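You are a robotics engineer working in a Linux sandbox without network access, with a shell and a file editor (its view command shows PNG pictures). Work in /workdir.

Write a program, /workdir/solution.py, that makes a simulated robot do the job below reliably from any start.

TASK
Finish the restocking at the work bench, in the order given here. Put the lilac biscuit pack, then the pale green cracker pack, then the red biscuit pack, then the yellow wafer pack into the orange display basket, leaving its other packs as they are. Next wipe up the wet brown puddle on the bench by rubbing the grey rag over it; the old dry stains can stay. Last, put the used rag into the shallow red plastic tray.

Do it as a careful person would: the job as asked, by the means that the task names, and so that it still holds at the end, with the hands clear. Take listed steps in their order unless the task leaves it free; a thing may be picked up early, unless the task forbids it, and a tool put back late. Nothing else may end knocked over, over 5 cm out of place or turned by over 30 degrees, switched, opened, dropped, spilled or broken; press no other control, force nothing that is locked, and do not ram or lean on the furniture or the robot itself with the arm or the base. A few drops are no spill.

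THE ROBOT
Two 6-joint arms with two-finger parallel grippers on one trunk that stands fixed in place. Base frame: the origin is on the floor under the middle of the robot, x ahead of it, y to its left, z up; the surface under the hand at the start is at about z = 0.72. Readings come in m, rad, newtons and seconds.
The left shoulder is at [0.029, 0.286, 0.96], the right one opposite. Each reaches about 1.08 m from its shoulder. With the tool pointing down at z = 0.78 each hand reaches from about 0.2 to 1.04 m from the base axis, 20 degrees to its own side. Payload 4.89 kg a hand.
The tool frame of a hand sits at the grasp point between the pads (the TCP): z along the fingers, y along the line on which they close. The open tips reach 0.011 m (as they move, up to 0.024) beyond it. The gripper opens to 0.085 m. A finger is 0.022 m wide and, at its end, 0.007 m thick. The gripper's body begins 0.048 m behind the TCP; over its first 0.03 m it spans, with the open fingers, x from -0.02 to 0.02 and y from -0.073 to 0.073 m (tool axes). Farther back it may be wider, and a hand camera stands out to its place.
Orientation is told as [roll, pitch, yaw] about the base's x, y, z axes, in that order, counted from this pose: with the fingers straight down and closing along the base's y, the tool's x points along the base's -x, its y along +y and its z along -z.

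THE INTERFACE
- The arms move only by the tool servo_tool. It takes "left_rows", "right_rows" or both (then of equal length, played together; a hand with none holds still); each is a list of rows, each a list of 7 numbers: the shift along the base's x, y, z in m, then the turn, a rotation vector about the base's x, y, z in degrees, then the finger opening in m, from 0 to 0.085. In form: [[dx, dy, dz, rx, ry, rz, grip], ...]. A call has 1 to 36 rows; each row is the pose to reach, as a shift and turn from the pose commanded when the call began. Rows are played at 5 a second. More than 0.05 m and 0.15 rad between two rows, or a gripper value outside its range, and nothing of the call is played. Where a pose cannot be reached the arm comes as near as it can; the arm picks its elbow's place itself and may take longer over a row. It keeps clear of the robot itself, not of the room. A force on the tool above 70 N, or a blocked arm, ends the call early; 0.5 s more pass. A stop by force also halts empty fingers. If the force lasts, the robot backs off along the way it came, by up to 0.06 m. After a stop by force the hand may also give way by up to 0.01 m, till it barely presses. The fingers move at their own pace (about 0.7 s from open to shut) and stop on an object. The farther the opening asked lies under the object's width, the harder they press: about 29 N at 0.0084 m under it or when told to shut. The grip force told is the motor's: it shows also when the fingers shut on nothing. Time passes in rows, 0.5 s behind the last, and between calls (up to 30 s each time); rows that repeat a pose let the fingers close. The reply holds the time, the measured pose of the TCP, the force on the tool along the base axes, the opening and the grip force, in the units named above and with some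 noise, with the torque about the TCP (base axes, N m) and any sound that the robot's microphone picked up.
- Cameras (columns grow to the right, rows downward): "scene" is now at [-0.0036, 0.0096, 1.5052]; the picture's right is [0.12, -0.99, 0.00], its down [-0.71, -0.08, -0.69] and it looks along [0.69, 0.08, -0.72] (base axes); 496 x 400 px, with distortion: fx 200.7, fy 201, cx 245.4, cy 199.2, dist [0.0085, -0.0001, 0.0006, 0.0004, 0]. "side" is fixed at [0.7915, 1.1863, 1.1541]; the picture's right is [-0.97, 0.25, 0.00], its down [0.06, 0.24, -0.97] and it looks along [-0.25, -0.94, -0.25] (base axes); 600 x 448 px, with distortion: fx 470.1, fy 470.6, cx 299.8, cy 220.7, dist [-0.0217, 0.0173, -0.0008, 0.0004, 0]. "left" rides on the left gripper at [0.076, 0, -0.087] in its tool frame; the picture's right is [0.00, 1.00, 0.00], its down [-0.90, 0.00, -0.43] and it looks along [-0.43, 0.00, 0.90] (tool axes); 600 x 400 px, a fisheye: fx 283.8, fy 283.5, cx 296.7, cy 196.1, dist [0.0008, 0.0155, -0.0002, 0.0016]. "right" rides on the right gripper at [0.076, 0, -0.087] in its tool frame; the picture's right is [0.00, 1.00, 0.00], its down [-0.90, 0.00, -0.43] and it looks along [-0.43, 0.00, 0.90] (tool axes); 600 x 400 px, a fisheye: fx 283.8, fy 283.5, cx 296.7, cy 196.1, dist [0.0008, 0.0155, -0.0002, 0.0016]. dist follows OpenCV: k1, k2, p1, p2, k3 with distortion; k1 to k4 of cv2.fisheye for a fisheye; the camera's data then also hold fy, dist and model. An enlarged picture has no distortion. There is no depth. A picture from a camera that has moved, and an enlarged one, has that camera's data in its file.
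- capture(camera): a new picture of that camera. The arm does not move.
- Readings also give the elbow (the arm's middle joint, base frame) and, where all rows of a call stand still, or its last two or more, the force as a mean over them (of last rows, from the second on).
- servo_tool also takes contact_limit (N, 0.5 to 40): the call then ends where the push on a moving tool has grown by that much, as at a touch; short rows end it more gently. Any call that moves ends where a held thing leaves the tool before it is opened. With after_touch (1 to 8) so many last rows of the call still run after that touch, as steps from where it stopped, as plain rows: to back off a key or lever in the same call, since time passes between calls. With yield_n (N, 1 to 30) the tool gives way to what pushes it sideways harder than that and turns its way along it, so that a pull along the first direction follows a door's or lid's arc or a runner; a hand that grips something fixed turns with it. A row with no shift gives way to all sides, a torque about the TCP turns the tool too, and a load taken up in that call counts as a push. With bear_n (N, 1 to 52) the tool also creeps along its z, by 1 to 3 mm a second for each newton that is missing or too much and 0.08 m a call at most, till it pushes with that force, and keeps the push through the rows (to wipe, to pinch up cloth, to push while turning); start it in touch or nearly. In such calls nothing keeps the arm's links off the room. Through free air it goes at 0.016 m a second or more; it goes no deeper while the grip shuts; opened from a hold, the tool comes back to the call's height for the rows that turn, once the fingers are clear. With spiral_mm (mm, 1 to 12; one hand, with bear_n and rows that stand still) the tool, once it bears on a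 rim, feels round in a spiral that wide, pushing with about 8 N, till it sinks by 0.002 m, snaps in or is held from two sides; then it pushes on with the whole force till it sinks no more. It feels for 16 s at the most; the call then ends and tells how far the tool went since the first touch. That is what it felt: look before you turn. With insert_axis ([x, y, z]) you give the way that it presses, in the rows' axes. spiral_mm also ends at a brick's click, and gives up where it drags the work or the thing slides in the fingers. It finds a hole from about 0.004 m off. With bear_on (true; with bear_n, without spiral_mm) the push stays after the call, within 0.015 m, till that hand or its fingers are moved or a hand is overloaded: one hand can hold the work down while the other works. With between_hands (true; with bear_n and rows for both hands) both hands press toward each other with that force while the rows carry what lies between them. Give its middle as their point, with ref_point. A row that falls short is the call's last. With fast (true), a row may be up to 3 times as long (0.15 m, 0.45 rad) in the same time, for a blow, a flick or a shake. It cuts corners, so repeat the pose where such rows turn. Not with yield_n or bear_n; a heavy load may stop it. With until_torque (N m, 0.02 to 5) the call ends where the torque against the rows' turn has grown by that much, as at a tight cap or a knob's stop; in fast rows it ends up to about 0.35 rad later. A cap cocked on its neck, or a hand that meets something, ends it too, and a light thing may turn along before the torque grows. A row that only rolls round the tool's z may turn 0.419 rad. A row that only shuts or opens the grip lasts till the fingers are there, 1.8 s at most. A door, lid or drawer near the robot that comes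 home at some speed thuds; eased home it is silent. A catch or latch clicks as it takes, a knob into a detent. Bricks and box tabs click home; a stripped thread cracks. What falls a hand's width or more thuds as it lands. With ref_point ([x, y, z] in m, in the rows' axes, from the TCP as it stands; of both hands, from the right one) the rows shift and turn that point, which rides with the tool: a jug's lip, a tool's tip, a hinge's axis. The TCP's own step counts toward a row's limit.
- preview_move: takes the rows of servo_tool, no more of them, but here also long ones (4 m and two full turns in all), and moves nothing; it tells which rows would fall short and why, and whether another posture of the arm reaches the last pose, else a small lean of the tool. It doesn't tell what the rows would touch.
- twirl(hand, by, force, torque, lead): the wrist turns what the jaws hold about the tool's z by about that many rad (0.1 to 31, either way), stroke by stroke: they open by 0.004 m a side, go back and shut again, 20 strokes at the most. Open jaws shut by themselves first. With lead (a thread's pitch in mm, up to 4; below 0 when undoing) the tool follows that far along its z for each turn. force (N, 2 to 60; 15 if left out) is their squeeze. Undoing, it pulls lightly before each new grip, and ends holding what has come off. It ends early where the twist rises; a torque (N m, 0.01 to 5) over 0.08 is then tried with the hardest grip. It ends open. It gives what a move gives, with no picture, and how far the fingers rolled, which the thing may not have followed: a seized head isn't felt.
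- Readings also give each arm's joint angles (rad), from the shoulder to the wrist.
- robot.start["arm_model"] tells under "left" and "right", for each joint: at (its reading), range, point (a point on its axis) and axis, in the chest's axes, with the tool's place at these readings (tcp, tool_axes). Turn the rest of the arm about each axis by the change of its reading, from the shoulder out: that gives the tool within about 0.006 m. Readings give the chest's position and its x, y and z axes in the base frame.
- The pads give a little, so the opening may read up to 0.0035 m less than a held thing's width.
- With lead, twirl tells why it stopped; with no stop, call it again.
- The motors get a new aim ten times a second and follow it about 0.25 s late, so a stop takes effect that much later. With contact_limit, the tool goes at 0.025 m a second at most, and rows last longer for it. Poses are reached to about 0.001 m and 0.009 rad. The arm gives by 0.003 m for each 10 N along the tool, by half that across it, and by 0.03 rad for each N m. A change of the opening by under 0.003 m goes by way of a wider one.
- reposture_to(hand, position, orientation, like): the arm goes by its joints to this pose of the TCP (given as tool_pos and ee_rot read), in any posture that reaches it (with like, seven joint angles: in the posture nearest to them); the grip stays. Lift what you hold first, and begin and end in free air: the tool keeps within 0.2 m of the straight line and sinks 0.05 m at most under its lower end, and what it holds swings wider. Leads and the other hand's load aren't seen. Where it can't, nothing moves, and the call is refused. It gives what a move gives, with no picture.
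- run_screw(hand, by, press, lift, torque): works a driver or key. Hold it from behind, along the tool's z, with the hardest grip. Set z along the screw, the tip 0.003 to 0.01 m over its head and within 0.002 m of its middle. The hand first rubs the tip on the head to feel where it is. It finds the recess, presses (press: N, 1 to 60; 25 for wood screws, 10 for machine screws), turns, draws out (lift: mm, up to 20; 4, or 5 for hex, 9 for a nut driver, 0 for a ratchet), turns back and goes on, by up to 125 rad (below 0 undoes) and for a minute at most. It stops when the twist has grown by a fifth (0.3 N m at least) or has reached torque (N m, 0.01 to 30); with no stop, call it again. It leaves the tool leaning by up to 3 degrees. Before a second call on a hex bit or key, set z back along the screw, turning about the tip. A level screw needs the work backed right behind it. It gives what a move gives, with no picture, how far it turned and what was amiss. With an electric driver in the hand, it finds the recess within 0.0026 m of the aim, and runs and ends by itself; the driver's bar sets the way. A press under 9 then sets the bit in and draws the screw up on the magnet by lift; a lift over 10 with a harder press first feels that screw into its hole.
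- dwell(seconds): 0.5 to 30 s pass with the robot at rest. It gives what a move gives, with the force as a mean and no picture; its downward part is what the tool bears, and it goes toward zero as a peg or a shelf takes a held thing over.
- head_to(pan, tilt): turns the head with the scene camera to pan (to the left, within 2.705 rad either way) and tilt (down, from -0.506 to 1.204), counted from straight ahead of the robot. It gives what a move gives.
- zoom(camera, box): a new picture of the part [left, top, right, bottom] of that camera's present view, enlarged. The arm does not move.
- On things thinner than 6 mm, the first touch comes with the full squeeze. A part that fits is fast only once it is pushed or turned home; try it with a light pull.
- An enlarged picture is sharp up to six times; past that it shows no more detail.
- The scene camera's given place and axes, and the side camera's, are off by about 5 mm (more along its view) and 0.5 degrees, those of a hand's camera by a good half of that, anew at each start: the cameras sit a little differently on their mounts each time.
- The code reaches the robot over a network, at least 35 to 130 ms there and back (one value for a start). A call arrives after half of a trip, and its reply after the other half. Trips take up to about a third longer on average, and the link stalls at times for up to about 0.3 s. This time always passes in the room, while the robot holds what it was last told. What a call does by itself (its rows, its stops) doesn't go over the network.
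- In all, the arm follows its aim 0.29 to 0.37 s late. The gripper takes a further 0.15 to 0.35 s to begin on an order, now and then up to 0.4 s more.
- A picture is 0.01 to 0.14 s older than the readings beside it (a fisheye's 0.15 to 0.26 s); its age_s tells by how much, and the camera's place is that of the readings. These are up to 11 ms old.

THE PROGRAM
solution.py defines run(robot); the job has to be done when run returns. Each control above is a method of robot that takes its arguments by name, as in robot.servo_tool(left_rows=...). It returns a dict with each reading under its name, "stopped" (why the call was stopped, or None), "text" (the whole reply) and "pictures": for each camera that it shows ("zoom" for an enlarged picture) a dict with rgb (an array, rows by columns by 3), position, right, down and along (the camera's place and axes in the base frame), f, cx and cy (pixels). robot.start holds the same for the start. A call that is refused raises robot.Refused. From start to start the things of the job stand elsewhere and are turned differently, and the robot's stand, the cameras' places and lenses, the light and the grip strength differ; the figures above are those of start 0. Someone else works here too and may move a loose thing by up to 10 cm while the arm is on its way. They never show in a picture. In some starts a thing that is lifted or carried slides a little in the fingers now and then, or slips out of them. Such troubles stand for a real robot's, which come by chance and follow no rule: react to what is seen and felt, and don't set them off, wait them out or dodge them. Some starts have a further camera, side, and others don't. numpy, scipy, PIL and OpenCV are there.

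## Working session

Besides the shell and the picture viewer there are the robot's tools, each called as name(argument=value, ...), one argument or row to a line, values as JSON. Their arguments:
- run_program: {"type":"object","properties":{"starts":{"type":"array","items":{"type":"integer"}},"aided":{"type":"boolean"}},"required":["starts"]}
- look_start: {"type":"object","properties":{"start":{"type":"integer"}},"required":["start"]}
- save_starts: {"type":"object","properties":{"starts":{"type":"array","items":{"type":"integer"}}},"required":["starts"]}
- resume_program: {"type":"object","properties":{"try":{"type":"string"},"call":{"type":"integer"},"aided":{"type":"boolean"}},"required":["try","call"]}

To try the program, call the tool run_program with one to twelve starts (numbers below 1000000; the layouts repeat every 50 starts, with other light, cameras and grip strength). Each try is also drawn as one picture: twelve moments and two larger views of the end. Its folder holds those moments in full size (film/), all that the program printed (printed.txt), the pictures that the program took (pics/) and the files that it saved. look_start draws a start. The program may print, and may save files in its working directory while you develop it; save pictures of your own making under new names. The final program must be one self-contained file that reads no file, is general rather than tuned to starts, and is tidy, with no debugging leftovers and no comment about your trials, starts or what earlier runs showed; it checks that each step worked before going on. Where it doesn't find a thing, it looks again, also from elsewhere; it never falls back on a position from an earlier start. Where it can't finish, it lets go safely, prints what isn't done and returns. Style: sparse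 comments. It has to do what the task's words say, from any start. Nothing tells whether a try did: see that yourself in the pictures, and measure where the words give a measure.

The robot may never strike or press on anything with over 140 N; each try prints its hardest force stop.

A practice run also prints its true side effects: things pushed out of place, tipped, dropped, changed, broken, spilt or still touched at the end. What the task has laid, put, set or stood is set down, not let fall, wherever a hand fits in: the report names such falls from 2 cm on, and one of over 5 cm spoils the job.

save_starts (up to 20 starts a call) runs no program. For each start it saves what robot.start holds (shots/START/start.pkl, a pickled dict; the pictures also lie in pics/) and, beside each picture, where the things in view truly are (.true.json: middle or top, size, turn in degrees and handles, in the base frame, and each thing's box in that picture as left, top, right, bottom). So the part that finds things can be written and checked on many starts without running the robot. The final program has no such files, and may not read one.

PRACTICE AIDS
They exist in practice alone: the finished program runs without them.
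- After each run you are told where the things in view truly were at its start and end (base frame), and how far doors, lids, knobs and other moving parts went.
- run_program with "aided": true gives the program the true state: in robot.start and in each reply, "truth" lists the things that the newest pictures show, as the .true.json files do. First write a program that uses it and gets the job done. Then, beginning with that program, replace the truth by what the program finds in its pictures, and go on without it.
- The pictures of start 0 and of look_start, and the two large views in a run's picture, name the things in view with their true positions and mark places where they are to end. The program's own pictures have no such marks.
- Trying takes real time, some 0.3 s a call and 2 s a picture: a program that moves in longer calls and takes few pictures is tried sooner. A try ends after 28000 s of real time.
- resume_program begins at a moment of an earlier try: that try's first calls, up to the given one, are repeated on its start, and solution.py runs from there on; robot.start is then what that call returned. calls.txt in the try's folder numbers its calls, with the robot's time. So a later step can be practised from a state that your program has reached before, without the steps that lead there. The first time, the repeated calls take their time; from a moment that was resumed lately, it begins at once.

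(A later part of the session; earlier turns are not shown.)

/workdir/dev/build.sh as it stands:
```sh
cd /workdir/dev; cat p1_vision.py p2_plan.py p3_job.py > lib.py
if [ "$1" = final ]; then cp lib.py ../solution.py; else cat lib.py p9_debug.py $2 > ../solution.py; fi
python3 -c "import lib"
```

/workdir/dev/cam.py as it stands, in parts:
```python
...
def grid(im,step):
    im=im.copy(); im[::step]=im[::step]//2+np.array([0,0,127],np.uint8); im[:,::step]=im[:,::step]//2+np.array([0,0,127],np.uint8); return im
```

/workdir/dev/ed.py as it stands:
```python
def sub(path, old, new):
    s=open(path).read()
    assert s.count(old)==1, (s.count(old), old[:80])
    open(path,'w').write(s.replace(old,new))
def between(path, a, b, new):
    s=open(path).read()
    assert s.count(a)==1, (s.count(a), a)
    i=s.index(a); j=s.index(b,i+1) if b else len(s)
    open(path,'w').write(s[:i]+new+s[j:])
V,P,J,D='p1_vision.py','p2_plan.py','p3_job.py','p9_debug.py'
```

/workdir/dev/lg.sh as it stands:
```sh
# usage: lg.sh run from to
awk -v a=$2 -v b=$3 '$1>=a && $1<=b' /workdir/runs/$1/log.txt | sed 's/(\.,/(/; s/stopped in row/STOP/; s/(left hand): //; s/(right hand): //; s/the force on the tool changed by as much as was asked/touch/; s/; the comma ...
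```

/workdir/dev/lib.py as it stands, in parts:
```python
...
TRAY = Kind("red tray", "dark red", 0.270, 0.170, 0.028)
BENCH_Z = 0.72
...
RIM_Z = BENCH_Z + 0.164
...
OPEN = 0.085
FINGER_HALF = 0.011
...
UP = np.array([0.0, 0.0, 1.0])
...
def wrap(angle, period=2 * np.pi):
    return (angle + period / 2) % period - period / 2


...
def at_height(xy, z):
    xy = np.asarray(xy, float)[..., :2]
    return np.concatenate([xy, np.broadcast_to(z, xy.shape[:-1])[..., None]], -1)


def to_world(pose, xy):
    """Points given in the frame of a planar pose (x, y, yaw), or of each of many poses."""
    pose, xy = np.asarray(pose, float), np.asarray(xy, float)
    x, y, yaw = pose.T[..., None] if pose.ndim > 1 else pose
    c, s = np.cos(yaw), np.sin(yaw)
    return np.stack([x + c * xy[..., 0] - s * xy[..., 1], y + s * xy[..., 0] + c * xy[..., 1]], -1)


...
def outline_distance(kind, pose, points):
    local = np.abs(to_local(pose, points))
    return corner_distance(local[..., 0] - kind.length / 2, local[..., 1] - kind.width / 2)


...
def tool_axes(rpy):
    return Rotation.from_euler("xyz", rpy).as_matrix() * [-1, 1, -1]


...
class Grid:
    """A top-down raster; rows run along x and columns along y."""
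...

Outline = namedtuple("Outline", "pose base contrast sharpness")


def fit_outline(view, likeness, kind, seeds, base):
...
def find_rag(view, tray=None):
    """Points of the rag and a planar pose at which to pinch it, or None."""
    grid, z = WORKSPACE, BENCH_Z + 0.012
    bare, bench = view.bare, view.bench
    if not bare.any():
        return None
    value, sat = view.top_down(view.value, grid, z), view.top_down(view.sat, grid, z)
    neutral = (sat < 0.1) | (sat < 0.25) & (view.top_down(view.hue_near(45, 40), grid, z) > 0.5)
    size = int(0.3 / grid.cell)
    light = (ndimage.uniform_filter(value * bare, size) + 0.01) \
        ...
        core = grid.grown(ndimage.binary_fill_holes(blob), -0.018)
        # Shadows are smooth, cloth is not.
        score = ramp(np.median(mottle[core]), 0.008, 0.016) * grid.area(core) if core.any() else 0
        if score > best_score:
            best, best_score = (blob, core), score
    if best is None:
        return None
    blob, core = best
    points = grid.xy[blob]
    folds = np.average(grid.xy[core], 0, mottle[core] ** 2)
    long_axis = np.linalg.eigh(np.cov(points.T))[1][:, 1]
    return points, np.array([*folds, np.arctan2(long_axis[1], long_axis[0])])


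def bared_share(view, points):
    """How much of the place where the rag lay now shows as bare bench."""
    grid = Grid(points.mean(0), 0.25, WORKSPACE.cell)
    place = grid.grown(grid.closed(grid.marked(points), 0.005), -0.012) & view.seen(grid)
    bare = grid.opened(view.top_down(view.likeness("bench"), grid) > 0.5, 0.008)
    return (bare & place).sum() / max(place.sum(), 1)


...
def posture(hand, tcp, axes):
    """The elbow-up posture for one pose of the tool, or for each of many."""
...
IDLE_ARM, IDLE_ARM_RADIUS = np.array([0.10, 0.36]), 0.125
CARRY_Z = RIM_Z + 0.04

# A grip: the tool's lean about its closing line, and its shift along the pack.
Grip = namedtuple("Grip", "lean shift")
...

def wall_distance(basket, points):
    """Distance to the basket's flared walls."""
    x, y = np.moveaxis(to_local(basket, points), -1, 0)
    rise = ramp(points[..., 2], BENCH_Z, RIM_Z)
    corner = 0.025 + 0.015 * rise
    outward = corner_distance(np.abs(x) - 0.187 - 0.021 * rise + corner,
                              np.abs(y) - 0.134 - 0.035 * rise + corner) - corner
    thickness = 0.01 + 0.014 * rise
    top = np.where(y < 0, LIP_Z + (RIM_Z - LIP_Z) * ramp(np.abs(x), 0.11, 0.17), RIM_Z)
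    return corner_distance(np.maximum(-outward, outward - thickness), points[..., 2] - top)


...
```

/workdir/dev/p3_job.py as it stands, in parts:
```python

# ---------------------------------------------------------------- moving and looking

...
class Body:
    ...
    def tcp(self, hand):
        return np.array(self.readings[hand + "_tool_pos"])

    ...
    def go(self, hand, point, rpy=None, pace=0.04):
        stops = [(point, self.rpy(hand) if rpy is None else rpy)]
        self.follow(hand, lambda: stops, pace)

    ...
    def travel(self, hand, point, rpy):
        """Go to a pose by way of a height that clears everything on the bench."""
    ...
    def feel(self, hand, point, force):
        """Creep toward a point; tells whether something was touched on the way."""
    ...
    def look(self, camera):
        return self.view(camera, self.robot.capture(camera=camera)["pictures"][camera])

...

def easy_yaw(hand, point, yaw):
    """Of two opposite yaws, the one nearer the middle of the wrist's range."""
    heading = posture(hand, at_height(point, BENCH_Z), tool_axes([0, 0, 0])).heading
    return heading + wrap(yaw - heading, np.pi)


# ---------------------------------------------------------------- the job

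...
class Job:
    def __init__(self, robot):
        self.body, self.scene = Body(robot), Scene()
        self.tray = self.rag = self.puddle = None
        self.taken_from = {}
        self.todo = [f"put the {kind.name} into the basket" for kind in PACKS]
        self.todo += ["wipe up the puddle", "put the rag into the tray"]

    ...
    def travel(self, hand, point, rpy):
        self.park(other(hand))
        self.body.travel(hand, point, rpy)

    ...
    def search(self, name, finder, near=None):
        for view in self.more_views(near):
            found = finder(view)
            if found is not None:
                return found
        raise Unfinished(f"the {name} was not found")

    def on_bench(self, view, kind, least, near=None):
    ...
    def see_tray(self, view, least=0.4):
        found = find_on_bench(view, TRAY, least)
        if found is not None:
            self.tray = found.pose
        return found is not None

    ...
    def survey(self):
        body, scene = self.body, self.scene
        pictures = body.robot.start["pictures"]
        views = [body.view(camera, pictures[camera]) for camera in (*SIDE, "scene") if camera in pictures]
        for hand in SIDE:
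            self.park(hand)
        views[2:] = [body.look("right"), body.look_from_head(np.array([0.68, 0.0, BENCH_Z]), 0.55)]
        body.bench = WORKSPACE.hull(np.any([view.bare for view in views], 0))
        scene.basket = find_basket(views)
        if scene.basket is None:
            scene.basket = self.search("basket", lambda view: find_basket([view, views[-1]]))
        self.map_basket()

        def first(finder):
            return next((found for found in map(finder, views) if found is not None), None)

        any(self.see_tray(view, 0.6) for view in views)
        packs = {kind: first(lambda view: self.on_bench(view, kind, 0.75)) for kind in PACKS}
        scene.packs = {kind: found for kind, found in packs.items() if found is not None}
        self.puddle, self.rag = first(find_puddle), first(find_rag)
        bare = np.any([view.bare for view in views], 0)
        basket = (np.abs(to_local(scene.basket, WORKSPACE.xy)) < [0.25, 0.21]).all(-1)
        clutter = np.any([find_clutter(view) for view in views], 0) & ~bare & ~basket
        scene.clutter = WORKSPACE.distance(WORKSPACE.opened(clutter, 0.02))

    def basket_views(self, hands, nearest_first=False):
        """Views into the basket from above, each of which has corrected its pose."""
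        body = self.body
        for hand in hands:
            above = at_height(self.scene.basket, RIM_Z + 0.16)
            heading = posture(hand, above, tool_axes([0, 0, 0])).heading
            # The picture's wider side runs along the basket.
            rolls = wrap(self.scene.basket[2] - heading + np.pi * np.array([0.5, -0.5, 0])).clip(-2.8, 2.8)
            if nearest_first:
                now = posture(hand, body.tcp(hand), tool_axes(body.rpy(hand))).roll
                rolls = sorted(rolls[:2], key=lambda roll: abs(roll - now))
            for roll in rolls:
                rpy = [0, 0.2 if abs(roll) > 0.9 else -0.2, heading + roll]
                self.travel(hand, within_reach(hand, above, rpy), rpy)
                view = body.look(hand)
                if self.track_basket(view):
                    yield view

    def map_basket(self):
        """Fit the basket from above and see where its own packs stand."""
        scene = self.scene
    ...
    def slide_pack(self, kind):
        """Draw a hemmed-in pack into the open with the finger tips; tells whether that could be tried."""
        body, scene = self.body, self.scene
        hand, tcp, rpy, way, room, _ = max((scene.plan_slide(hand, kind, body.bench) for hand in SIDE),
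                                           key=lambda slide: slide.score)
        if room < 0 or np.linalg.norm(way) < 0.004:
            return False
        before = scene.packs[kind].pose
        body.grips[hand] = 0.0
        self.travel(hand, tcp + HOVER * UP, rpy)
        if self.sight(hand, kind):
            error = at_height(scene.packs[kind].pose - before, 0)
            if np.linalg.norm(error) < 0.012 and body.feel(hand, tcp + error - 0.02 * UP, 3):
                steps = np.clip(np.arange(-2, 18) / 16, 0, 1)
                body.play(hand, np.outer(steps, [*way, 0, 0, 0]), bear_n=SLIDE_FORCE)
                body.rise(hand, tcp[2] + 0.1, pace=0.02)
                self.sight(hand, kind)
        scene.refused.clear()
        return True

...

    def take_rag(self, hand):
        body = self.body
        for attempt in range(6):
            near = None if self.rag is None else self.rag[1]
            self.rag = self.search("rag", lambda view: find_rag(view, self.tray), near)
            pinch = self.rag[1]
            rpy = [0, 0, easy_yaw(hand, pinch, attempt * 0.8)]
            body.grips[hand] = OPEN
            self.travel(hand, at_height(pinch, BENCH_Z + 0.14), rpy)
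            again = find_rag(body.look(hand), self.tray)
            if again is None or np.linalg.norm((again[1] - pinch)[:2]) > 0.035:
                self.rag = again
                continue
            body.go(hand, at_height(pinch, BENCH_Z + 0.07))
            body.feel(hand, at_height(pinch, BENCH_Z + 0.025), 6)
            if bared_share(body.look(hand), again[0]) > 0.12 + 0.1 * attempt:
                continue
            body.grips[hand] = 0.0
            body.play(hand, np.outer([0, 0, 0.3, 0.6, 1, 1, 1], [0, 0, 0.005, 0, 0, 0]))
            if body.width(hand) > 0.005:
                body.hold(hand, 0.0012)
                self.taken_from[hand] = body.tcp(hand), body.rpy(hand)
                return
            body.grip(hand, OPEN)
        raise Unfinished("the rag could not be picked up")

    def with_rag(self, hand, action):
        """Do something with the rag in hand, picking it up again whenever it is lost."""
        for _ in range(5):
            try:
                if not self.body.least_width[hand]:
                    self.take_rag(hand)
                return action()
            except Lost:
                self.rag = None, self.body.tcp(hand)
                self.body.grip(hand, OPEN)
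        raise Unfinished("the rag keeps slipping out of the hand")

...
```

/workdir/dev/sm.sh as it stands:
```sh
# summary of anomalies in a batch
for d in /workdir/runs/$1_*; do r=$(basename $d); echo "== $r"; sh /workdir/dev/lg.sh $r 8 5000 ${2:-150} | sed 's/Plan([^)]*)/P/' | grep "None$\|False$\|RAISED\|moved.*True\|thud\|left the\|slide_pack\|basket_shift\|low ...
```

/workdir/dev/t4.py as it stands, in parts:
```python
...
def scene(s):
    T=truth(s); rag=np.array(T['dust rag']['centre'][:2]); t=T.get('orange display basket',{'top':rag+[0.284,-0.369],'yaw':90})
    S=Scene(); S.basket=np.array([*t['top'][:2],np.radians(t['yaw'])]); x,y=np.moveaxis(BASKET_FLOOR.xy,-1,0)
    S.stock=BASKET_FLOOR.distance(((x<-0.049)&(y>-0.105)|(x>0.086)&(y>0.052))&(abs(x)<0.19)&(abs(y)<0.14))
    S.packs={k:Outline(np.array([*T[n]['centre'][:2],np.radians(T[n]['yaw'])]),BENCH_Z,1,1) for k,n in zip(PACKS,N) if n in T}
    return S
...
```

run_program(
  starts=[28,29,30,31,32,33],
)

```text
start 28: the program ran to its end; ended at 457 s after 222 calls; force stops 0; side effects: none; picture: runs/016_start28/film.png
truly, at the start (base frame, m): tea biscuit pack middle [0.656, -0.112, 0.725], turned -135.0 degrees; cracker pack middle [0.382, -0.12, 0.725], turned -166.0 degrees; cream biscuit pack middle [0.488, -0.261, 0.727], turned 126.0 degrees; wafer pack middle [0.689, -0.343, 0.725], turned 71.0 degrees; dust rag middle [0.676, 0.337, 0.733], its own corners [[0.678, 0.314, 0.723], [0.546, 0.343, 0.723], [0.74, 0.47, 0.724], [0.765, 0.237, 0.725]], 62% lying open; red tray top [0.326, 0.361, 0.724], turned 93.0 degrees
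truly, at the end (base frame, m): tea biscuit pack middle [0.94, 0.006, 0.731], turned -121.0 degrees; orange display basket top [0.96, -0.032, 0.726], turned 90.0 degrees; cracker pack middle [0.941, 0.001, 0.742], turned -51.0 degrees; cream biscuit pack middle [0.991, 0.076, 0.732], turned -49.0 degrees; wafer pack middle [0.937, 0.003, 0.752], turned 36.0 degrees; dust rag middle [0.516, 0.441, 0.752], its own corners [[0.439, 0.437, 0.73], [0.458, 0.461, 0.73], [0.478, 0.451, 0.754], [0.515, 0.431, 0.739]], 24% lying open; red tray top [0.478, 0.427, 0.726], turned 90.0 degrees; plastic tray middle [0.478, 0.427, 0.736], turned 90.0 degrees; crisp bag middle [0.675, -0.64, 0.745], turned 94.0 degrees; sponge middle [0.37, -0.77, 0.736]; cardboard tray middle [0.676, -0.715, 0.759], turned 90.0 degrees; cake bar middle [0.6, -0.8, 0.733], turned 96.0 degrees
Stopped: the tray was not found. Not done: put the rag into the tray.

start 29: the program ran to its end; ended at 316 s after 145 calls; force stops 0; side effects: none; picture: runs/016_start29/film.png
truly, at the start (base frame, m): tea biscuit pack middle [0.666, -0.254, 0.725], turned -84.0 degrees; orange display basket top [0.931, 0.011, 0.726], turned -179.0 degrees; cracker pack middle [0.512, -0.441, 0.725], turned 147.0 degrees; cream biscuit pack middle [0.48, -0.202, 0.727], turned 101.0 degrees; wafer pack middle [0.77, -0.358, 0.725], turned -167.0 degrees; dust rag middle [0.726, 0.337, 0.733], its own corners [[0.728, 0.314, 0.723], [0.596, 0.343, 0.723], [0.79, 0.47, 0.724], [0.815, 0.237, 0.725]], 62% lying open; red tray top [0.453, 0.409, 0.724], turned 94.0 degrees
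truly, at the end (base frame, m): tea biscuit pack middle [0.908, 0.053, 0.731], turned -176.0 degrees; orange display basket top [0.931, 0.011, 0.726], turned -179.0 degrees; cracker pack middle [0.918, -0.04, 0.731], turned -179.0 degrees; cream biscuit pack middle [0.818, 0.041, 0.732], turned 95.0 degrees; wafer pack middle [0.82, 0.037, 0.743], turned -89.0 degrees; dust rag middle [0.467, 0.407, 0.746], its own corners [[0.502, 0.362, 0.727], [0.47, 0.367, 0.726], [0.489, 0.432, 0.753], [0.516, 0.461, 0.734]], 24% lying open; red tray top [0.468, 0.398, 0.724], turned 96.0 degrees; plastic tray middle [0.468, 0.398, 0.734], turned 96.0 degrees; sponge middle [0.42, -0.77, 0.736]; crisp bag middle [0.725, -0.64, 0.745], turned 94.0 degrees; cardboard tray middle [0.726, -0.715, 0.759], turned 90.0 degrees; cake bar middle [0.65, -0.8, 0.733], turned 96.0 degrees

start 30: the program ran to its end; ended at 401 s after 186 calls; force stops 0; side effects: rag was laid on the spill, not wiped over it; picture: runs/016_start30/film.png
truly, at the start (base frame, m): tea biscuit pack middle [0.582, -0.053, 0.725], turned -132.0 degrees; orange display basket top [0.96, 0.018, 0.726], turned 90.0 degrees; cracker pack middle [0.295, -0.267, 0.725], turned -60.0 degrees; cream biscuit pack middle [0.424, -0.396, 0.727], turned 112.0 degrees; wafer pack middle [0.687, -0.242, 0.725], turned -116.0 degrees; dust rag middle [0.676, 0.387, 0.733], its own corners [[0.678, 0.364, 0.723], [0.546, 0.393, 0.723], [0.74, 0.52, 0.724], [0.765, 0.287, 0.725]], 62% lying open; red tray top [0.349, 0.439, 0.724], turned -119.0 degrees; cake bar middle [0.839, 0.151, 0.752], turned 90.0 degrees
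truly, at the end (base frame, m): tea biscuit pack middle [0.954, 0.057, 0.731], turned -39.0 degrees; orange display basket top [0.96, 0.018, 0.726], turned 90.0 degrees; cracker pack middle [0.954, 0.058, 0.742], turned -37.0 degrees; cream biscuit pack middle [1.022, 0.134, 0.732], turned -179.0 degrees; wafer pack middle [1.0, 0.124, 0.743], turned -25.0 degrees; dust rag middle [0.359, 0.464, 0.744], its own corners [[0.356, 0.427, 0.736], [0.303, 0.396, 0.732], [0.359, 0.465, 0.74], [0.406, 0.479, 0.727]], 24% lying open; red tray top [0.354, 0.445, 0.724], turned -120.0 degrees; plastic tray middle [0.354, 0.445, 0.734], turned -120.0 degrees; sponge middle [0.37, -0.72, 0.736]; crisp bag middle [0.675, -0.59, 0.745], turned 94.0 degrees; cardboard tray middle [0.676, -0.665, 0.759], turned 90.0 degrees; cake bar middle [0.6, -0.75, 0.733], turned 96.0 degrees

start 31: the program ran to its end; ended at 336 s after 155 calls; force stops 0; side effects: none; picture: runs/016_start31/film.png
truly, at the start (base frame, m): tea biscuit pack middle [0.583, 0.047, 0.725], turned -116.0 degrees; cracker pack middle [0.42, -0.39, 0.725], turned -74.0 degrees; cream biscuit pack middle [0.325, -0.08, 0.727], turned -107.0 degrees; wafer pack middle [0.662, -0.353, 0.725], turned 3.0 degrees; dust rag middle [0.676, 0.337, 0.733], its own corners [[0.678, 0.314, 0.723], [0.546, 0.343, 0.723], [0.74, 0.47, 0.724], [0.765, 0.237, 0.725]], 62% lying open; red tray top [0.363, 0.356, 0.724], turned -153.0 degrees
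truly, at the end (base frame, m): tea biscuit pack middle [0.932, 0.001, 0.731], turned -55.0 degrees; orange display basket top [0.96, -0.032, 0.726], turned 90.0 degrees; cracker pack middle [0.989, 0.08, 0.731], turned -33.0 degrees; cream biscuit pack middle [0.925, 0.007, 0.743], turned -121.0 degrees; wafer pack middle [0.93, -0.001, 0.754], turned -146.0 degrees; dust rag middle [0.357, 0.383, 0.744], its own corners [[0.316, 0.346, 0.727], [0.306, 0.36, 0.727], [0.403, 0.33, 0.736], [0.427, 0.387, 0.727]], 24% lying open; red tray top [0.352, 0.36, 0.724], turned -157.0 degrees; crisp bag middle [0.675, -0.64, 0.745], turned 94.0 degrees; sponge middle [0.37, -0.77, 0.736]; plastic tray middle [0.352, 0.36, 0.734], turned -157.0 degrees; cardboard tray middle [0.676, -0.715, 0.759], turned 90.0 degrees; cake bar middle [0.6, -0.8, 0.733], turned 96.0 degrees

start 32: the program ran to its end; ended at 390 s after 158 calls; force stops 0; side effects: none; picture: runs/016_start32/film.png
truly, at the start (base frame, m): tea biscuit pack middle [0.628, -0.021, 0.725], turned 43.0 degrees; orange display basket top [0.96, -0.032, 0.726], turned 90.0 degrees; cracker pack middle [0.489, -0.196, 0.725], turned -76.0 degrees; cream biscuit pack middle [0.294, -0.16, 0.727], turned 133.0 degrees; wafer pack middle [0.533, -0.445, 0.725], turned 63.0 degrees; dust rag middle [0.676, 0.337, 0.733], its own corners [[0.678, 0.314, 0.723], [0.546, 0.342, 0.723], [0.74, 0.469, 0.724], [0.765, 0.236, 0.725]], 62% lying open; red tray top [0.429, 0.319, 0.724], turned -103.0 degrees
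truly, at the end (base frame, m): tea biscuit pack middle [0.908, -0.01, 0.731], turned 90.0 degrees; cracker pack middle [0.992, 0.061, 0.731], turned -20.0 degrees; cream biscuit pack middle [0.909, -0.003, 0.743], turned 48.0 degrees; wafer pack middle [0.907, -0.013, 0.754], turned 177.0 degrees; dust rag middle [0.417, 0.359, 0.744], its own corners [[0.439, 0.259, 0.727], [0.382, 0.321, 0.726], [0.425, 0.336, 0.727], [0.485, 0.393, 0.733]], 27% lying open; red tray top [0.415, 0.346, 0.724], turned -105.0 degrees; crisp bag middle [0.675, -0.64, 0.745], turned 94.0 degrees; sponge middle [0.37, -0.77, 0.736]; plastic tray middle [0.415, 0.346, 0.734], turned -105.0 degrees; cardboard tray middle [0.676, -0.715, 0.759], turned 90.0 degrees; cake bar middle [0.6, -0.8, 0.733], turned 96.0 degrees

start 33: the program ran to its end; ended at 402 s after 164 calls; force stops 0; side effects: none; picture: runs/016_start33/film.png
truly, at the start (base frame, m): tea biscuit pack middle [0.593, -0.073, 0.725], turned -163.0 degrees; orange display basket top [0.91, -0.032, 0.726], turned 90.0 degrees; cracker pack middle [0.379, -0.406, 0.725], turned 137.0 degrees; cream biscuit pack middle [0.312, -0.273, 0.727], turned 29.0 degrees; wafer pack middle [0.63, -0.367, 0.725], turned -91.0 degrees; dust rag middle [0.626, 0.337, 0.733], its own corners [[0.628, 0.314, 0.723], [0.496, 0.343, 0.723], [0.69, 0.47, 0.724], [0.715, 0.237, 0.725]], 62% lying open; red tray top [0.33, 0.317, 0.724], turned 68.0 degrees
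truly, at the end (base frame, m): tea biscuit pack middle [0.952, 0.068, 0.731], turned -28.0 degrees; cracker pack middle [0.887, 0.0, 0.731], turned 133.0 degrees; cream biscuit pack middle [0.947, 0.068, 0.743], turned 146.0 degrees; wafer pack middle [0.89, -0.001, 0.741], turned -6.0 degrees; dust rag middle [0.334, 0.33, 0.746], its own corners [[0.329, 0.26, 0.729], [0.245, 0.284, 0.727], [0.371, 0.325, 0.737], [0.392, 0.349, 0.728]], 25% lying open; red tray top [0.329, 0.318, 0.724], turned 68.0 degrees; crisp bag middle [0.625, -0.64, 0.745], turned 94.0 degrees; cardboard tray middle [0.626, -0.715, 0.759], turned 90.0 degrees; cake bar middle [0.55, -0.8, 0.733], turned 96.0 degrees; sponge middle [0.32, -0.77, 0.736]; plastic tray middle [0.329, 0.318, 0.734], turned 68.0 degrees
```

```bash
cd /workdir/dev && for s in 28 29 30 31 32 33; do echo "== $s"; grep "MODES\|FORCED\|SHORT\|take_rag\| rub \|lay_rag\|wipe (" ../runs/016_start$s/log.txt | cut -c1-130; done; awk '/MODES/{on=1} on' ../runs/016_start28/log.txt | sed 's/stopped in row/STOP/; s/(left hand): //; s/the force on the tool changed by as much as was asked/touch/; s/; the commanded.*//' | cut -c1-170 | head -120
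```

```text
== 28
 199.1 take_rag (.,left) -> None
 199.1 MODES [np.str_('tray'), np.str_('after'), np.str_('lift')]
 207.7 FORCED DROP lift
 223.3 take_rag (.,left) -> None
 263.6 rub (.,left,arr(680, 2)) -> None
 267.7 FORCED DROP after
 284.5 take_rag (.,left) -> None
 325.2 rub (.,left,arr(680, 2)) -> None
 326.7 wipe (.) -> None
 333.1 FORCED DROP tray
 348.8 take_rag (.,left) -> None
 380.5 lay_rag (.,left) -> None
 395.6 take_rag (.,left) -> None
 442.1 lay_rag (.,left) RAISED Unfinished('the tray was not found')
== 29
 181.9 take_rag (.,left) -> None
 181.9 MODES [np.str_('lift'), np.str_('short'), np.str_('tray')]
 190.8 FORCED DROP lift
 206.4 take_rag (.,left) -> None
 223.3 SHORT WIPE
 269.7 rub (.,left,arr(1360, 2)) -> None
 271.1 wipe (.) -> None
 277.2 FORCED DROP tray
 292.4 take_rag (.,left) -> None
 312.0 lay_rag (.,left) -> None
== 30
 305.9 take_rag (.,left) -> None
 305.9 MODES [np.str_('tray'), np.str_('puddle'), np.str_('short')]
 315.8 FORCED DROP puddle
 332.6 take_rag (.,left) -> None
 350.4 SHORT WIPE
 351.5 wipe (.) -> None
 358.2 FORCED DROP tray
 374.8 take_rag (.,left) -> None
 397.4 lay_rag (.,left) -> None
== 31
 197.1 take_rag (.,left) -> None
 197.1 MODES [np.str_('short'), np.str_('after'), np.str_('puddle')]
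 206.9 FORCED DROP puddle
 224.1 take_rag (.,left) -> None
 241.0 SHORT WIPE
 264.9 rub (.,left,arr(65, 2)) -> None
 268.8 FORCED DROP after
 285.4 take_rag (.,left) -> None
 309.7 rub (.,left,arr(65, 2)) -> None
 311.2 wipe (.) -> None
 332.5 lay_rag (.,left) -> None
== 32
 197.0 take_rag (.,left) -> None
 197.0 MODES [np.str_('lift'), np.str_('short'), np.str_('after')]
 206.1 FORCED DROP lift
 222.6 take_rag (.,left) -> None
 240.1 SHORT WIPE
 291.9 rub (.,left,arr(2263, 2)) -> None
 296.1 FORCED DROP after
 313.1 take_rag (.,left) -> None
 365.9 rub (.,left,arr(2263, 2)) -> None
 367.4 wipe (.) -> None
 386.2 lay_rag (.,left) -> None
== 33
 219.7 take_rag (.,left) -> None
 219.7 MODES [np.str_('puddle'), np.str_('lift'), np.str_('after')]
 228.1 FORCED DROP lift
 245.2 take_rag (.,left) -> None
 254.7 FORCED DROP puddle
 271.0 take_rag (.,left) -> None
 312.1 rub (.,left,arr(552, 2)) -> None
 316.1 FORCED DROP after
 334.3 take_rag (.,left) -> None
 376.4 rub (.,left,arr(552, 2)) -> None
 377.8 wipe (.) -> None
 397.8 lay_rag (.,left) -> None
 199.1 MODES [np.str_('tray'), np.str_('after'), np.str_('lift')]
 201.5   play left 9  [0.664 0.337 0.957] [0.002 -0.002 -0.004] err7 F [0.2, 0.2, -1.1] w 0.0169 35.0
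 203.6   play left 7  [0.565 0.224 0.958] [0.002 -0.002 -0.004] err1 F [0.3, -0.1, 0.4] w 0.0169 34.5
 205.4   play left 2  [0.565 0.224 0.958] [0.002 -0.002 -0.002] err0 F [0.1, 0.5, 0.0] w 0.0849 0.0
 207.7   play left 2  [0.565 0.224 0.958] [0.002 -0.002 -0.002] err0 F [-0.1, 0.2, -0.2] w 0.0 33.0
 207.7 FORCED DROP lift
 209.7   play left 2  [0.565 0.224 0.958] [0.002 -0.002 -0.002] err0 F [0.1, -0.9, 0.3] w 0.0851 0.0
 211.4   play left 5  [0.565 0.224 1.004] [0.003 0.152 0.007] err0 F [0.2, 0.3, 0.4] w 0.0851 0.1
 211.4 find_rag (V28,[0.317 0.362 1.631]) -> (arr(3133, 2),[0.541 0.221 2.360])
 214.1   play left 8  [0.540 0.222 0.860] [-0.002 0.000 -0.005] err2 F [-0.7, -0.2, 0.1] w 0.0851 0.1
 214.1 find_rag (V29,[0.317 0.362 1.631]) -> (arr(2884, 2),[0.534 0.221 2.270])
 216.2   play left 5  [0.542 0.221 0.789] [-0.002 0.001 -0.005] err1 F [0.0, -0.1, 0.9] w 0.0851 0.0
 219.0   play left 11 {'contact_limit': 6} [0.541 0.221 0.745] [-0.002 0.000 -0.005] err1 F [-0.2, -1.0, 0.6] w 0.0851 0.0
 219.0 bared_share (V30,arr(2884, 2)) -> 0.0000
 223.3   play left 7  [0.542 0.220 0.752] [-0.005 -0.002 -0.007] err2 F [1.6, -1.8, 4.8] w 0.0123 39.7
 223.3 take_rag (.,left) -> None
 225.7   play left 9  [0.542 0.221 0.962] [-0.004 0.002 -0.007] err2 F [0.7, -0.5, -0.1] w 0.0116 39.4
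 227.2 find_on_bench (V31,dark red,0.4000) -> ([0.317 0.361 1.626],0.7200,0.7750,1.9739)
 229.8   play left 8  [0.517 0.050 0.965] [0.005 -0.003 0.253] err1 F [0.0, 0.3, -0.7] w 0.0112 37.7
 232.7   play left 11  [0.518 0.050 0.784] [0.000 -0.005 0.258] err1 F [-1.1, 0.0, 0.8] w 0.0112 37.5
 235.1   play left 11 {'contact_limit': 5} [0.519 0.051 0.756] [0.000 -0.005 0.260] err16 F [-0.1, 0.0, 1.8] w 0.0112 37.6 STOP 10 touch
 242.8   play left 35 {'bear_n': 8} [0.424 0.099 0.753] [0.000 -0.010 0.260] err3 F [1.6, 1.1, 7.9] w 0.0112 37.6
 250.4   play left 35 {'bear_n': 8} [0.424 0.089 0.752] [0.000 -0.005 0.260] err2 F [-3.2, -0.2, 8.1] w 0.0112 37.1
 257.9   play left 34 {'bear_n': 8} [0.518 0.050 0.752] [-0.002 -0.005 0.260] err0 F [-2.7, -0.3, 7.9] w 0.0112 37.3
 260.7   play left 11  [0.519 0.052 0.961] [0.000 -0.005 0.260] err3 F [-0.6, 0.1, -1.1] w 0.0112 37.2
 263.6   play left 11  [0.527 0.337 0.964] [0.000 -0.005 0.260] err1 F [-1.2, -0.3, -1.1] w 0.0112 36.7
 263.6 rub (.,left,arr(680, 2)) -> None
 265.6   play left 2  [0.527 0.336 0.964] [0.000 -0.005 0.263] err0 F [-0.4, 0.4, 0.1] w 0.085 0.1
 267.7   play left 2  [0.527 0.336 0.964] [0.000 -0.005 0.263] err0 F [0.3, 0.6, 0.0] w 0.0 32.8
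 267.7 FORCED DROP after
 269.7   play left 2  [0.527 0.336 0.964] [0.000 -0.005 0.263] err0 F [0.2, -0.3, 0.1] w 0.085 0.0
 271.8   play left 7  [0.527 0.337 1.004] [0.003 0.152 -0.004] err1 F [0.1, -0.9, 0.0] w 0.085 0.1
 271.8 find_rag (V32,[0.317 0.361 1.626]) -> (arr(2979, 2),[0.528 0.339 -3.075])
 274.5   play left 8  [0.528 0.339 0.860] [-0.004 0.000 -0.002] err1 F [0.0, -0.5, 0.0] w 0.085 0.1
 274.5 find_rag (V33,[0.317 0.361 1.626]) -> (arr(3036, 2),[0.534 0.333 -3.100])
 276.5   play left 5  [0.529 0.338 0.790] [-0.004 0.002 -0.004] err1 F [-0.2, -0.6, -0.3] w 0.085 0.1
 279.4   play left 11 {'contact_limit': 6} [0.528 0.338 0.746] [-0.002 0.000 -0.002] err1 F [0.5, -0.4, -0.6] w 0.085 0.1
 279.4 bared_share (V34,arr(3036, 2)) -> 0.0000
 284.5   play left 7  [0.528 0.338 0.750] [-0.002 0.003 0.002] err1 F [-1.7, -0.8, 0.4] w 0.0121 40.5
 284.5 take_rag (.,left) -> None
 287.0   play left 9  [0.527 0.338 0.964] [-0.002 0.003 0.002] err1 F [-0.5, -0.3, -0.8] w 0.0121 40.9
 288.0 find_on_bench (V35,dark red,0.4000) -> ([0.317 0.361 1.630],0.7200,0.7134,1.7885)
 291.2   play left 11  [0.519 0.050 0.964] [0.000 0.000 0.246] err1 F [-0.8, 0.1, -0.2] w 0.0117 39.4
 294.1   play left 11  [0.518 0.051 0.785] [0.002 -0.003 0.250] err0 F [0.7, 0.7, -0.6] w 0.0117 39.3
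 296.8   play left 11 {'contact_limit': 5} [0.518 0.051 0.752] [0.002 -0.003 0.251] err12 F [1.1, 0.0, 2.7] w 0.0117 39.2 STOP 11 touch
 304.4   play left 35 {'bear_n': 8} [0.425 0.098 0.750] [0.000 -0.007 0.251] err2 F [2.1, 0.2, 7.5] w 0.0117 39.7
 312.1   play left 35 {'bear_n': 8} [0.424 0.090 0.750] [-0.002 -0.002 0.250] err2 F [-2.1, -1.5, 7.7] w 0.0117 39.3
 319.5   play left 34 {'bear_n': 8} [0.518 0.051 0.750] [0.000 -0.002 0.250] err0 F [-2.6, 0.0, 7.2] w 0.0117 39.4
 322.4   play left 11  [0.519 0.051 0.961] [0.002 -0.003 0.251] err3 F [0.3, 0.0, -0.4] w 0.0117 38.8
 325.2   play left 11  [0.527 0.338 0.964] [0.002 -0.003 0.251] err1 F [-0.4, 0.6, -0.1] w 0.0117 39.2
 325.2 rub (.,left,arr(680, 2)) -> None
 326.7 wipe (.) -> None
 328.9   play left 7  [0.377 0.320 0.963] [0.002 -0.003 0.251] err1 F [-0.2, 0.3, -0.5] w 0.0117 39.1
 330.8   play left 2  [0.378 0.320 0.963] [0.002 -0.003 0.253] err0 F [-0.2, -0.8, -0.3] w 0.0849 0.1
 333.1   play left 2  [0.378 0.320 0.963] [0.002 -0.003 0.253] err0 F [0.0, -0.3, 0.5] w 0.0001 29.1
 333.1 FORCED DROP tray
 335.1   play left 2  [0.378 0.320 0.963] [0.002 -0.003 0.253] err0 F [-0.4, 0.8, -0.3] w 0.0851 0.0
 337.2   play left 7  [0.377 0.320 1.005] [-0.004 0.148 0.000] err1 F [1.0, 1.0, -0.8] w 0.0851 0.1
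 337.2 find_rag (V37,[0.317 0.361 1.630]) -> (arr(2876, 2),[0.384 0.316 1.996])
 339.8   play left 8  [0.383 0.317 0.860] [0.002 0.002 0.000] err1 F [-0.2, 0.2, 0.1] w 0.0851 0.1
 339.8 find_rag (V38,[0.317 0.361 1.630]) -> (arr(3244, 2),[0.394 0.319 0.917])
 341.8   play left 5  [0.385 0.316 0.790] [0.002 0.000 0.000] err1 F [-0.2, -0.6, 0.2] w 0.0851 0.0
 344.6   play left 11 {'contact_limit': 6} [0.383 0.315 0.746] [0.005 0.000 0.002] err1 F [-0.3, 0.0, 4.6] w 0.0858 0.1
 344.6 bared_share (V39,arr(3244, 2)) -> 0.0000
 348.8   play left 7  [0.384 0.315 0.756] [0.012 -0.004 0.002] err5 F [-0.7, -0.3, 18.5] w 0.0128 40.6
 348.8 take_rag (.,left) -> None
 351.2   play left 9  [0.383 0.315 0.958] [0.005 0.004 0.000] err6 F [0.1, 0.2, -1.0] w 0.012 37.6
 353.1   play left 6  [0.318 0.361 0.964] [-0.003 0.000 0.056] err1 F [0.1, -1.3, -1.1] w 0.012 37.4
 353.1 find_on_bench (V40,dark red,0.4000) -> None
 355.1 find_on_bench (V41,dark red,0.4000) -> ([0.373 0.378 1.728],0.7200,0.4042,0.8707)
 357.1   play left 5  [0.373 0.378 0.964] [0.000 -0.002 0.155] err0 F [-0.2, -0.2, -0.5] w 0.012 37.4
 357.1 find_on_bench (V42,dark red,0.4000) -> None
 358.5 find_on_bench (V43,dark red,0.4000) -> ([0.407 0.397 1.949],0.7200,0.4253,0.9835)
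 360.5   play left 5  [0.407 0.397 0.963] [0.002 -0.002 0.382] err1 F [-0.5, 0.5, -1.6] w 0.012 37.3
 360.5 find_on_bench (V44,dark red,0.4000) -> None
 361.9 find_on_bench (V45,dark red,0.4000) -> ([0.456 0.422 1.887],0.7200,0.5384,1.1031)
 363.9   play left 5  [0.456 0.422 0.965] [0.005 -0.004 0.321] err1 F [0.2, 0.8, -0.7] w 0.012 36.9
 363.9 find_on_bench (V46,dark red,0.4000) -> None
 365.3 find_on_bench (V47,dark red,0.4000) -> ([0.505 0.446 1.958],0.7200,0.5343,1.2020)
 369.3   play left 15  [0.504 0.446 0.911] [-0.002 -0.003 -1.182] err1 F [0.4, -0.6, 0.7] w 0.0113 34.0
 372.1   play left 11  [0.506 0.446 0.794] [-0.002 -0.005 -1.182] err1 F [0.0, -1.0, 0.3] w 0.0113 34.4
 374.3   play left 10 {'contact_limit': 3} [0.504 0.446 0.769] [-0.002 -0.003 -1.182] err17 F [-0.4, -0.4, 1.7] w 0.0113 34.4 STOP 8 touch
 376.0   play left 2  [0.504 0.446 0.769] [-0.002 -0.005 -1.183] err1 F [-0.1, 0.5, -0.7] w 0.051 0.1
 378.4   play left 9  [0.505 0.446 0.851] [-0.002 -0.003 -1.183] err1 F [0.1, -0.3, 0.1] w 0.051 0.1
 380.5   play left 7  [0.505 0.446 0.993] [-0.002 -0.003 -1.183] err1 F [0.2, 0.8, 0.3] w 0.085 0.0
 380.5 lay_rag (.,left) -> None
 380.5 find_on_bench (V48,dark red,0.4000) -> ([0.468 0.419 1.622],0.7200,0.8951,2.3203)
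 380.5 find_rag (V48,[0.468 0.419 1.622]) -> (arr(2613, 2),[0.524 0.435 1.832])
 384.2   play left 13  [0.523 0.435 1.004] [-0.002 0.147 0.000] err1 F [-1.3, 0.2, -0.2] w 0.085 0.1
 384.2 find_rag (V49,[0.468 0.419 1.622]) -> (arr(2603, 2),[0.524 0.441 1.834])
 386.8   play left 8  [0.525 0.440 0.860] [0.004 0.003 0.000] err1 F [0.5, 0.2, -0.8] w 0.085 0.0
 386.8 find_rag (V50,[0.468 0.419 1.622]) -> (arr(2780, 2),[0.532 0.438 1.890])
 388.8   play left 5  [0.524 0.441 0.790] [0.004 0.003 0.000] err1 F [0.7, -0.1, -0.3] w 0.085 0.0
 391.6   play left 11 {'contact_limit': 6} [0.524 0.440 0.747] [0.004 0.002 0.000] err2 F [-0.9, 0.0, 4.6] w 0.085 0.5
 391.6 bared_share (V51,arr(2780, 2)) -> 0.0000
 395.6   play left 7  [0.525 0.439 0.755] [0.003 0.004 -0.007] err4 F [-1.1, -3.9, 14.3] w 0.0211 37.7
 395.6 take_rag (.,left) -> None
 398.1   play left 9  [0.524 0.441 0.959] [0.005 0.005 -0.005] err5 F [-0.2, 0.6, -0.3] w 0.0202 33.9
 399.7   play left 5  [0.468 0.418 0.963] [0.002 -0.003 0.051] err1 F [0.4, 0.4, -0.8] w 0.0199 34.1
 399.7 find_on_bench (V52,dark red,0.4000) -> None
 401.0 find_on_bench (V53,dark red,0.4000) -> ([0.564 0.417 3.323],0.7200,0.6322,1.2867)
 405.2   play left 16  [0.565 0.417 0.965] [-0.004 0.000 1.754] err1 F [0.6, -0.5, -1.5] w 0.0172 31.4
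 405.2 find_on_bench (V54,dark red,0.4000) -> None
 406.6 find_on_bench (V55,dark red,0.4000) -> None
 410.9   play left 17  [0.470 0.560 1.071] [0.000 0.002 0.004] err1 F [-1.6, -0.9, -1.6] w 0.0169 28.7
 412.4 find_on_bench (V56,dark red,0.4000) -> None
 415.7   play left 11  [0.451 0.250 1.070] [0.000 0.148 -0.002] err1 F [0.3, -0.3, -0.6] w 0.0169 29.2
 415.7 find_on_bench (V57,dark red,0.4000) -> None
 419.0   play left 11  [0.469 0.560 1.069] [0.003 0.005 0.000] err1 F [0.1, 0.6, -1.8] w 0.0169 28.8
 421.6   play right 10  [0.449 -0.300 1.070] [0.002 0.147 -0.003] err1 F [0.2, 0.9, 0.0] w 0.0624 0.0
 421.6 find_on_bench (V58,dark red,0.4000) -> None
 424.6   play right 10  [0.470 -0.561 1.070] [-0.004 0.003 0.002] err2 F [0.0, 0.0, -0.6] w 0.0624 0.1
 427.6   play left 12  [0.749 0.350 1.070] [-0.004 0.148 0.000] err1 F [-0.2, 0.5, -0.5] w 0.0169 29.1
 427.6 find_on_bench (V59,dark red,0.4000) -> None
 431.0   play left 12  [0.470 0.561 1.070] [-0.002 0.002 -0.002] err1 F [-1.2, -0.4, -0.5] w 0.0169 28.4
 434.1   play right 12  [0.750 -0.349 1.069] [0.005 0.150 0.002] err2 F [0.0, 0.1, 0.5] w 0.0624 0.1
 434.1 find_on_bench (V60,dark red,0.4000) -> None
 437.6   play right 13  [0.601 -0.010 1.070] [0.000 0.148 0.000] err1 F [0.8, 0.0, 0.4] w 0.0624 0.1
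 437.6 find_on_bench (V61,dark red,0.4000) -> None
 442.1   play right 18  [0.599 -0.601 1.070] [0.000 0.148 0.000] err1 F [-0.2, -0.5, 0.5] w 0.0624 0.1
```

View /workdir/runs/016_start28/film.png

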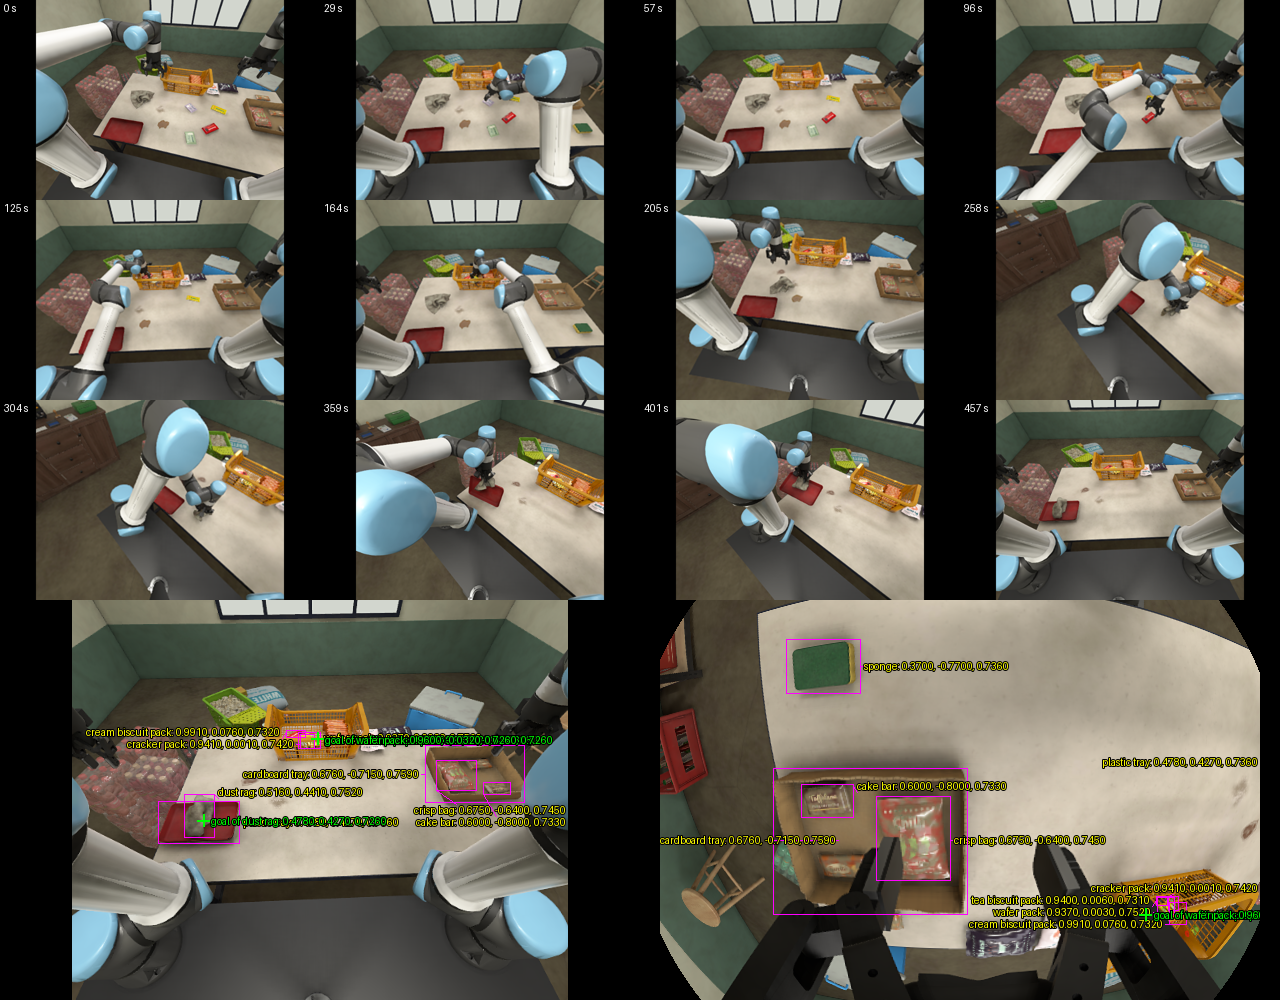

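```bash
cd /workdir/dev && cat > e2.py <<'EOF'
from ed import *
sub(V,'''Outline = namedtuple("Outline", "pose base contrast sharpness")
''','''Outline = namedtuple("Outline", "pose base contrast sharpness")
Rag = namedtuple("Rag", "points core folds")
''')
sub(V,'''    """Points of the rag and a planar pose at which to pinch it, or None."""''','''    """Points of the rag, those well inside its edge and the middle of its folds, or None."""''')
sub(V,'''    points = grid.xy[blob]
    folds = np.average(grid.xy[core], 0, mottle[core] ** 2)
    long_axis = np.linalg.eigh(np.cov(points.T))[1][:, 1]
    return points, np.array([*folds, np.arctan2(long_axis[1], long_axis[0])])
''','''    return Rag(grid.xy[blob], grid.xy[core], np.average(grid.xy[core], 0, mottle[core] ** 2))
''')
between(J,'def easy_yaw(','# ------','')
sub(P,'''def wall_distance(''','''def easy_yaw(hand, point, yaw):
    """Of two opposite yaws, the one nearer the middle of the wrist's range."""
    heading = posture(hand, at_height(point, BENCH_Z), tool_axes([0, 0, 0])).heading
    return heading + wrap(yaw - heading, np.pi)


def wall_distance(''')
sub(P,'''CARRY_Z = RIM_Z + 0.04
''','''CARRY_Z = RIM_Z + 0.04
PINCH_Z = BENCH_Z + 0.025
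''')
open(P,'a').write('''
    def plan_pinch(self, hand, rag, tray, yaw):
        """A planar pose near the rag's folds and near a yaw, where the fingers catch nothing else."""
        turns = np.radians(np.arange(-90, 90, 15))
        poses = np.vstack([at_height(rag.core[::7], easy_yaw(hand, rag.folds, yaw + turn)) for turn in turns])
        room = self.room(hand, None, at_height(poses, PINCH_Z), tool_axes(poses * UP), OPEN)
        if tray is not None:
            swept = to_world(poses, Grid((0, 0), (FINGER_HALF, 0.055), 0.007).xy.reshape(-1, 2))
            room = np.minimum(room, np.abs(outline_distance(TRAY, tray, swept) + 0.007).min(1) - 0.01)
        cost = np.linalg.norm(poses[:, :2] - rag.folds, axis=1) + 0.01 * np.abs(wrap(poses[:, 2] - yaw, np.pi))
        return poses[(cost + 20 * np.maximum(0.008 - room, 0)).argmin()]
''')
between(J,'    def take_rag(','            body.grips[hand] = 0.0\n','''    def see_rag(self, view):
        self.see_tray(view, 0.55)
        rag = find_rag(view, self.tray)
        if rag is not None:
            self.rag_place = rag.folds
        return rag

    def take_rag(self, hand):
        body = self.body
        for attempt in range(6):
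            rag = self.search("rag", self.see_rag, self.rag_place)
            pinch = self.scene.plan_pinch(hand, rag, self.tray, attempt * 0.8)
            body.grips[hand] = OPEN
            self.travel(hand, at_height(pinch, BENCH_Z + 0.14), pinch * UP)
            again = find_rag(body.look(hand), self.tray)
            if again is None or np.linalg.norm(again.folds - rag.folds) > 0.035:
                continue
            body.go(hand, at_height(pinch, BENCH_Z + 0.07))
            body.feel(hand, at_height(pinch, PINCH_Z), 6)
            if bared_share(body.look(hand), again.points) > 0.12 + 0.1 * attempt:
                continue
''')
sub(J,'''                self.rag = None, self.body.tcp(hand)
''','''                self.rag_place = self.body.tcp(hand)
''')
sub(J,"self.tray = self.rag = self.puddle = None","self.tray = self.rag_place = self.puddle = None")
sub(J,'''            view = body.look(hand)
            self.see_tray(view)
            self.rag = find_rag(view, self.tray) or self.search(
                "rag", lambda other_view: find_rag(other_view, self.tray), self.tray)
            inside = (outline_distance(TRAY, self.tray, self.rag[0]) < 0).mean()
''','''            rag = self.see_rag(body.look(hand)) or self.search("rag", self.see_rag, self.tray)
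            inside = (outline_distance(TRAY, self.tray, rag.points) < 0).mean()
''')
sub(J,'''        if found is not None:
            self.tray = found.pose
        return found is not None
''','''        if found is not None:
            self.tray = found.pose
        return found
''')
sub(J,'''        any(self.see_tray(view, 0.6) for view in views)
''','')
sub(J,'''        self.puddle, self.rag = first(find_puddle), first(find_rag)
''','''        self.puddle = first(find_puddle)
''')
sub(J,'''        packs = {kind: first(''','''        first(self.see_rag)
        first(lambda view: self.see_tray(view, 0.6))
        packs = {kind: first(''')
EOF
python3 e2.py; sh build.sh; grep -n "self.rag\b" p3_job.py; sh sm.sh 016 | grep -v "dark red\|RAISED Lost()$"
```

```text
== 016_start28
 110.5 basket_has_moved (V16,[0.962 -0.031 1.571]) -> True
 116.5 basket_shift (left) -> 0.0028
 442.1 lay_rag (left) RAISED Unfinished('the tray was not found')
 442.1 stow_rag (.) RAISED Unfinished('the tray was not found')
== 016_start29
== 016_start30
  20.1 find_on_bench (V0,green,0.7500,.) -> None
  20.1 find_on_bench (V1,green,0.7500,.) -> None
  43.8   play left 20  [0.602 -0.045 0.956] [-0.004 0.176 0.918] err321 F [-0.9, -0.9, 0.3] w 0.0001 19.5 STOP 10 the held thing left the tool
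  70.8   play left 19  [0.740 -0.003 0.956] [0.005 -0.176 -1.386] err198 F [-1.4, -0.1, 0.1] w 0.0277 1.9 heard: thud STOP 14 the held thing left the 
  98.2   play left 23  [0.692 -0.049 0.960] [-0.002 -0.173 0.824] err250 F [0.7, 0.2, 0.2] w 0.0002 19.2 heard: thud STOP 11 the held thing left the t
 162.3   play left 27  [0.609 -0.108 0.957] [-0.085 0.178 0.703] err218 F [-1.4, -0.8, 1.2] w 0.0 17.8 heard: thud STOP 23 the held thing left the too
== 016_start31
  81.4 basket_has_moved (V12,[0.962 -0.029 1.577]) -> True
  84.2 basket_shift (left) -> 0.0033
== 016_start32
== 016_start33
  53.2 basket_has_moved (V8,[0.912 -0.031 1.563]) -> True
  61.0 basket_shift (left) -> 0.0035
```

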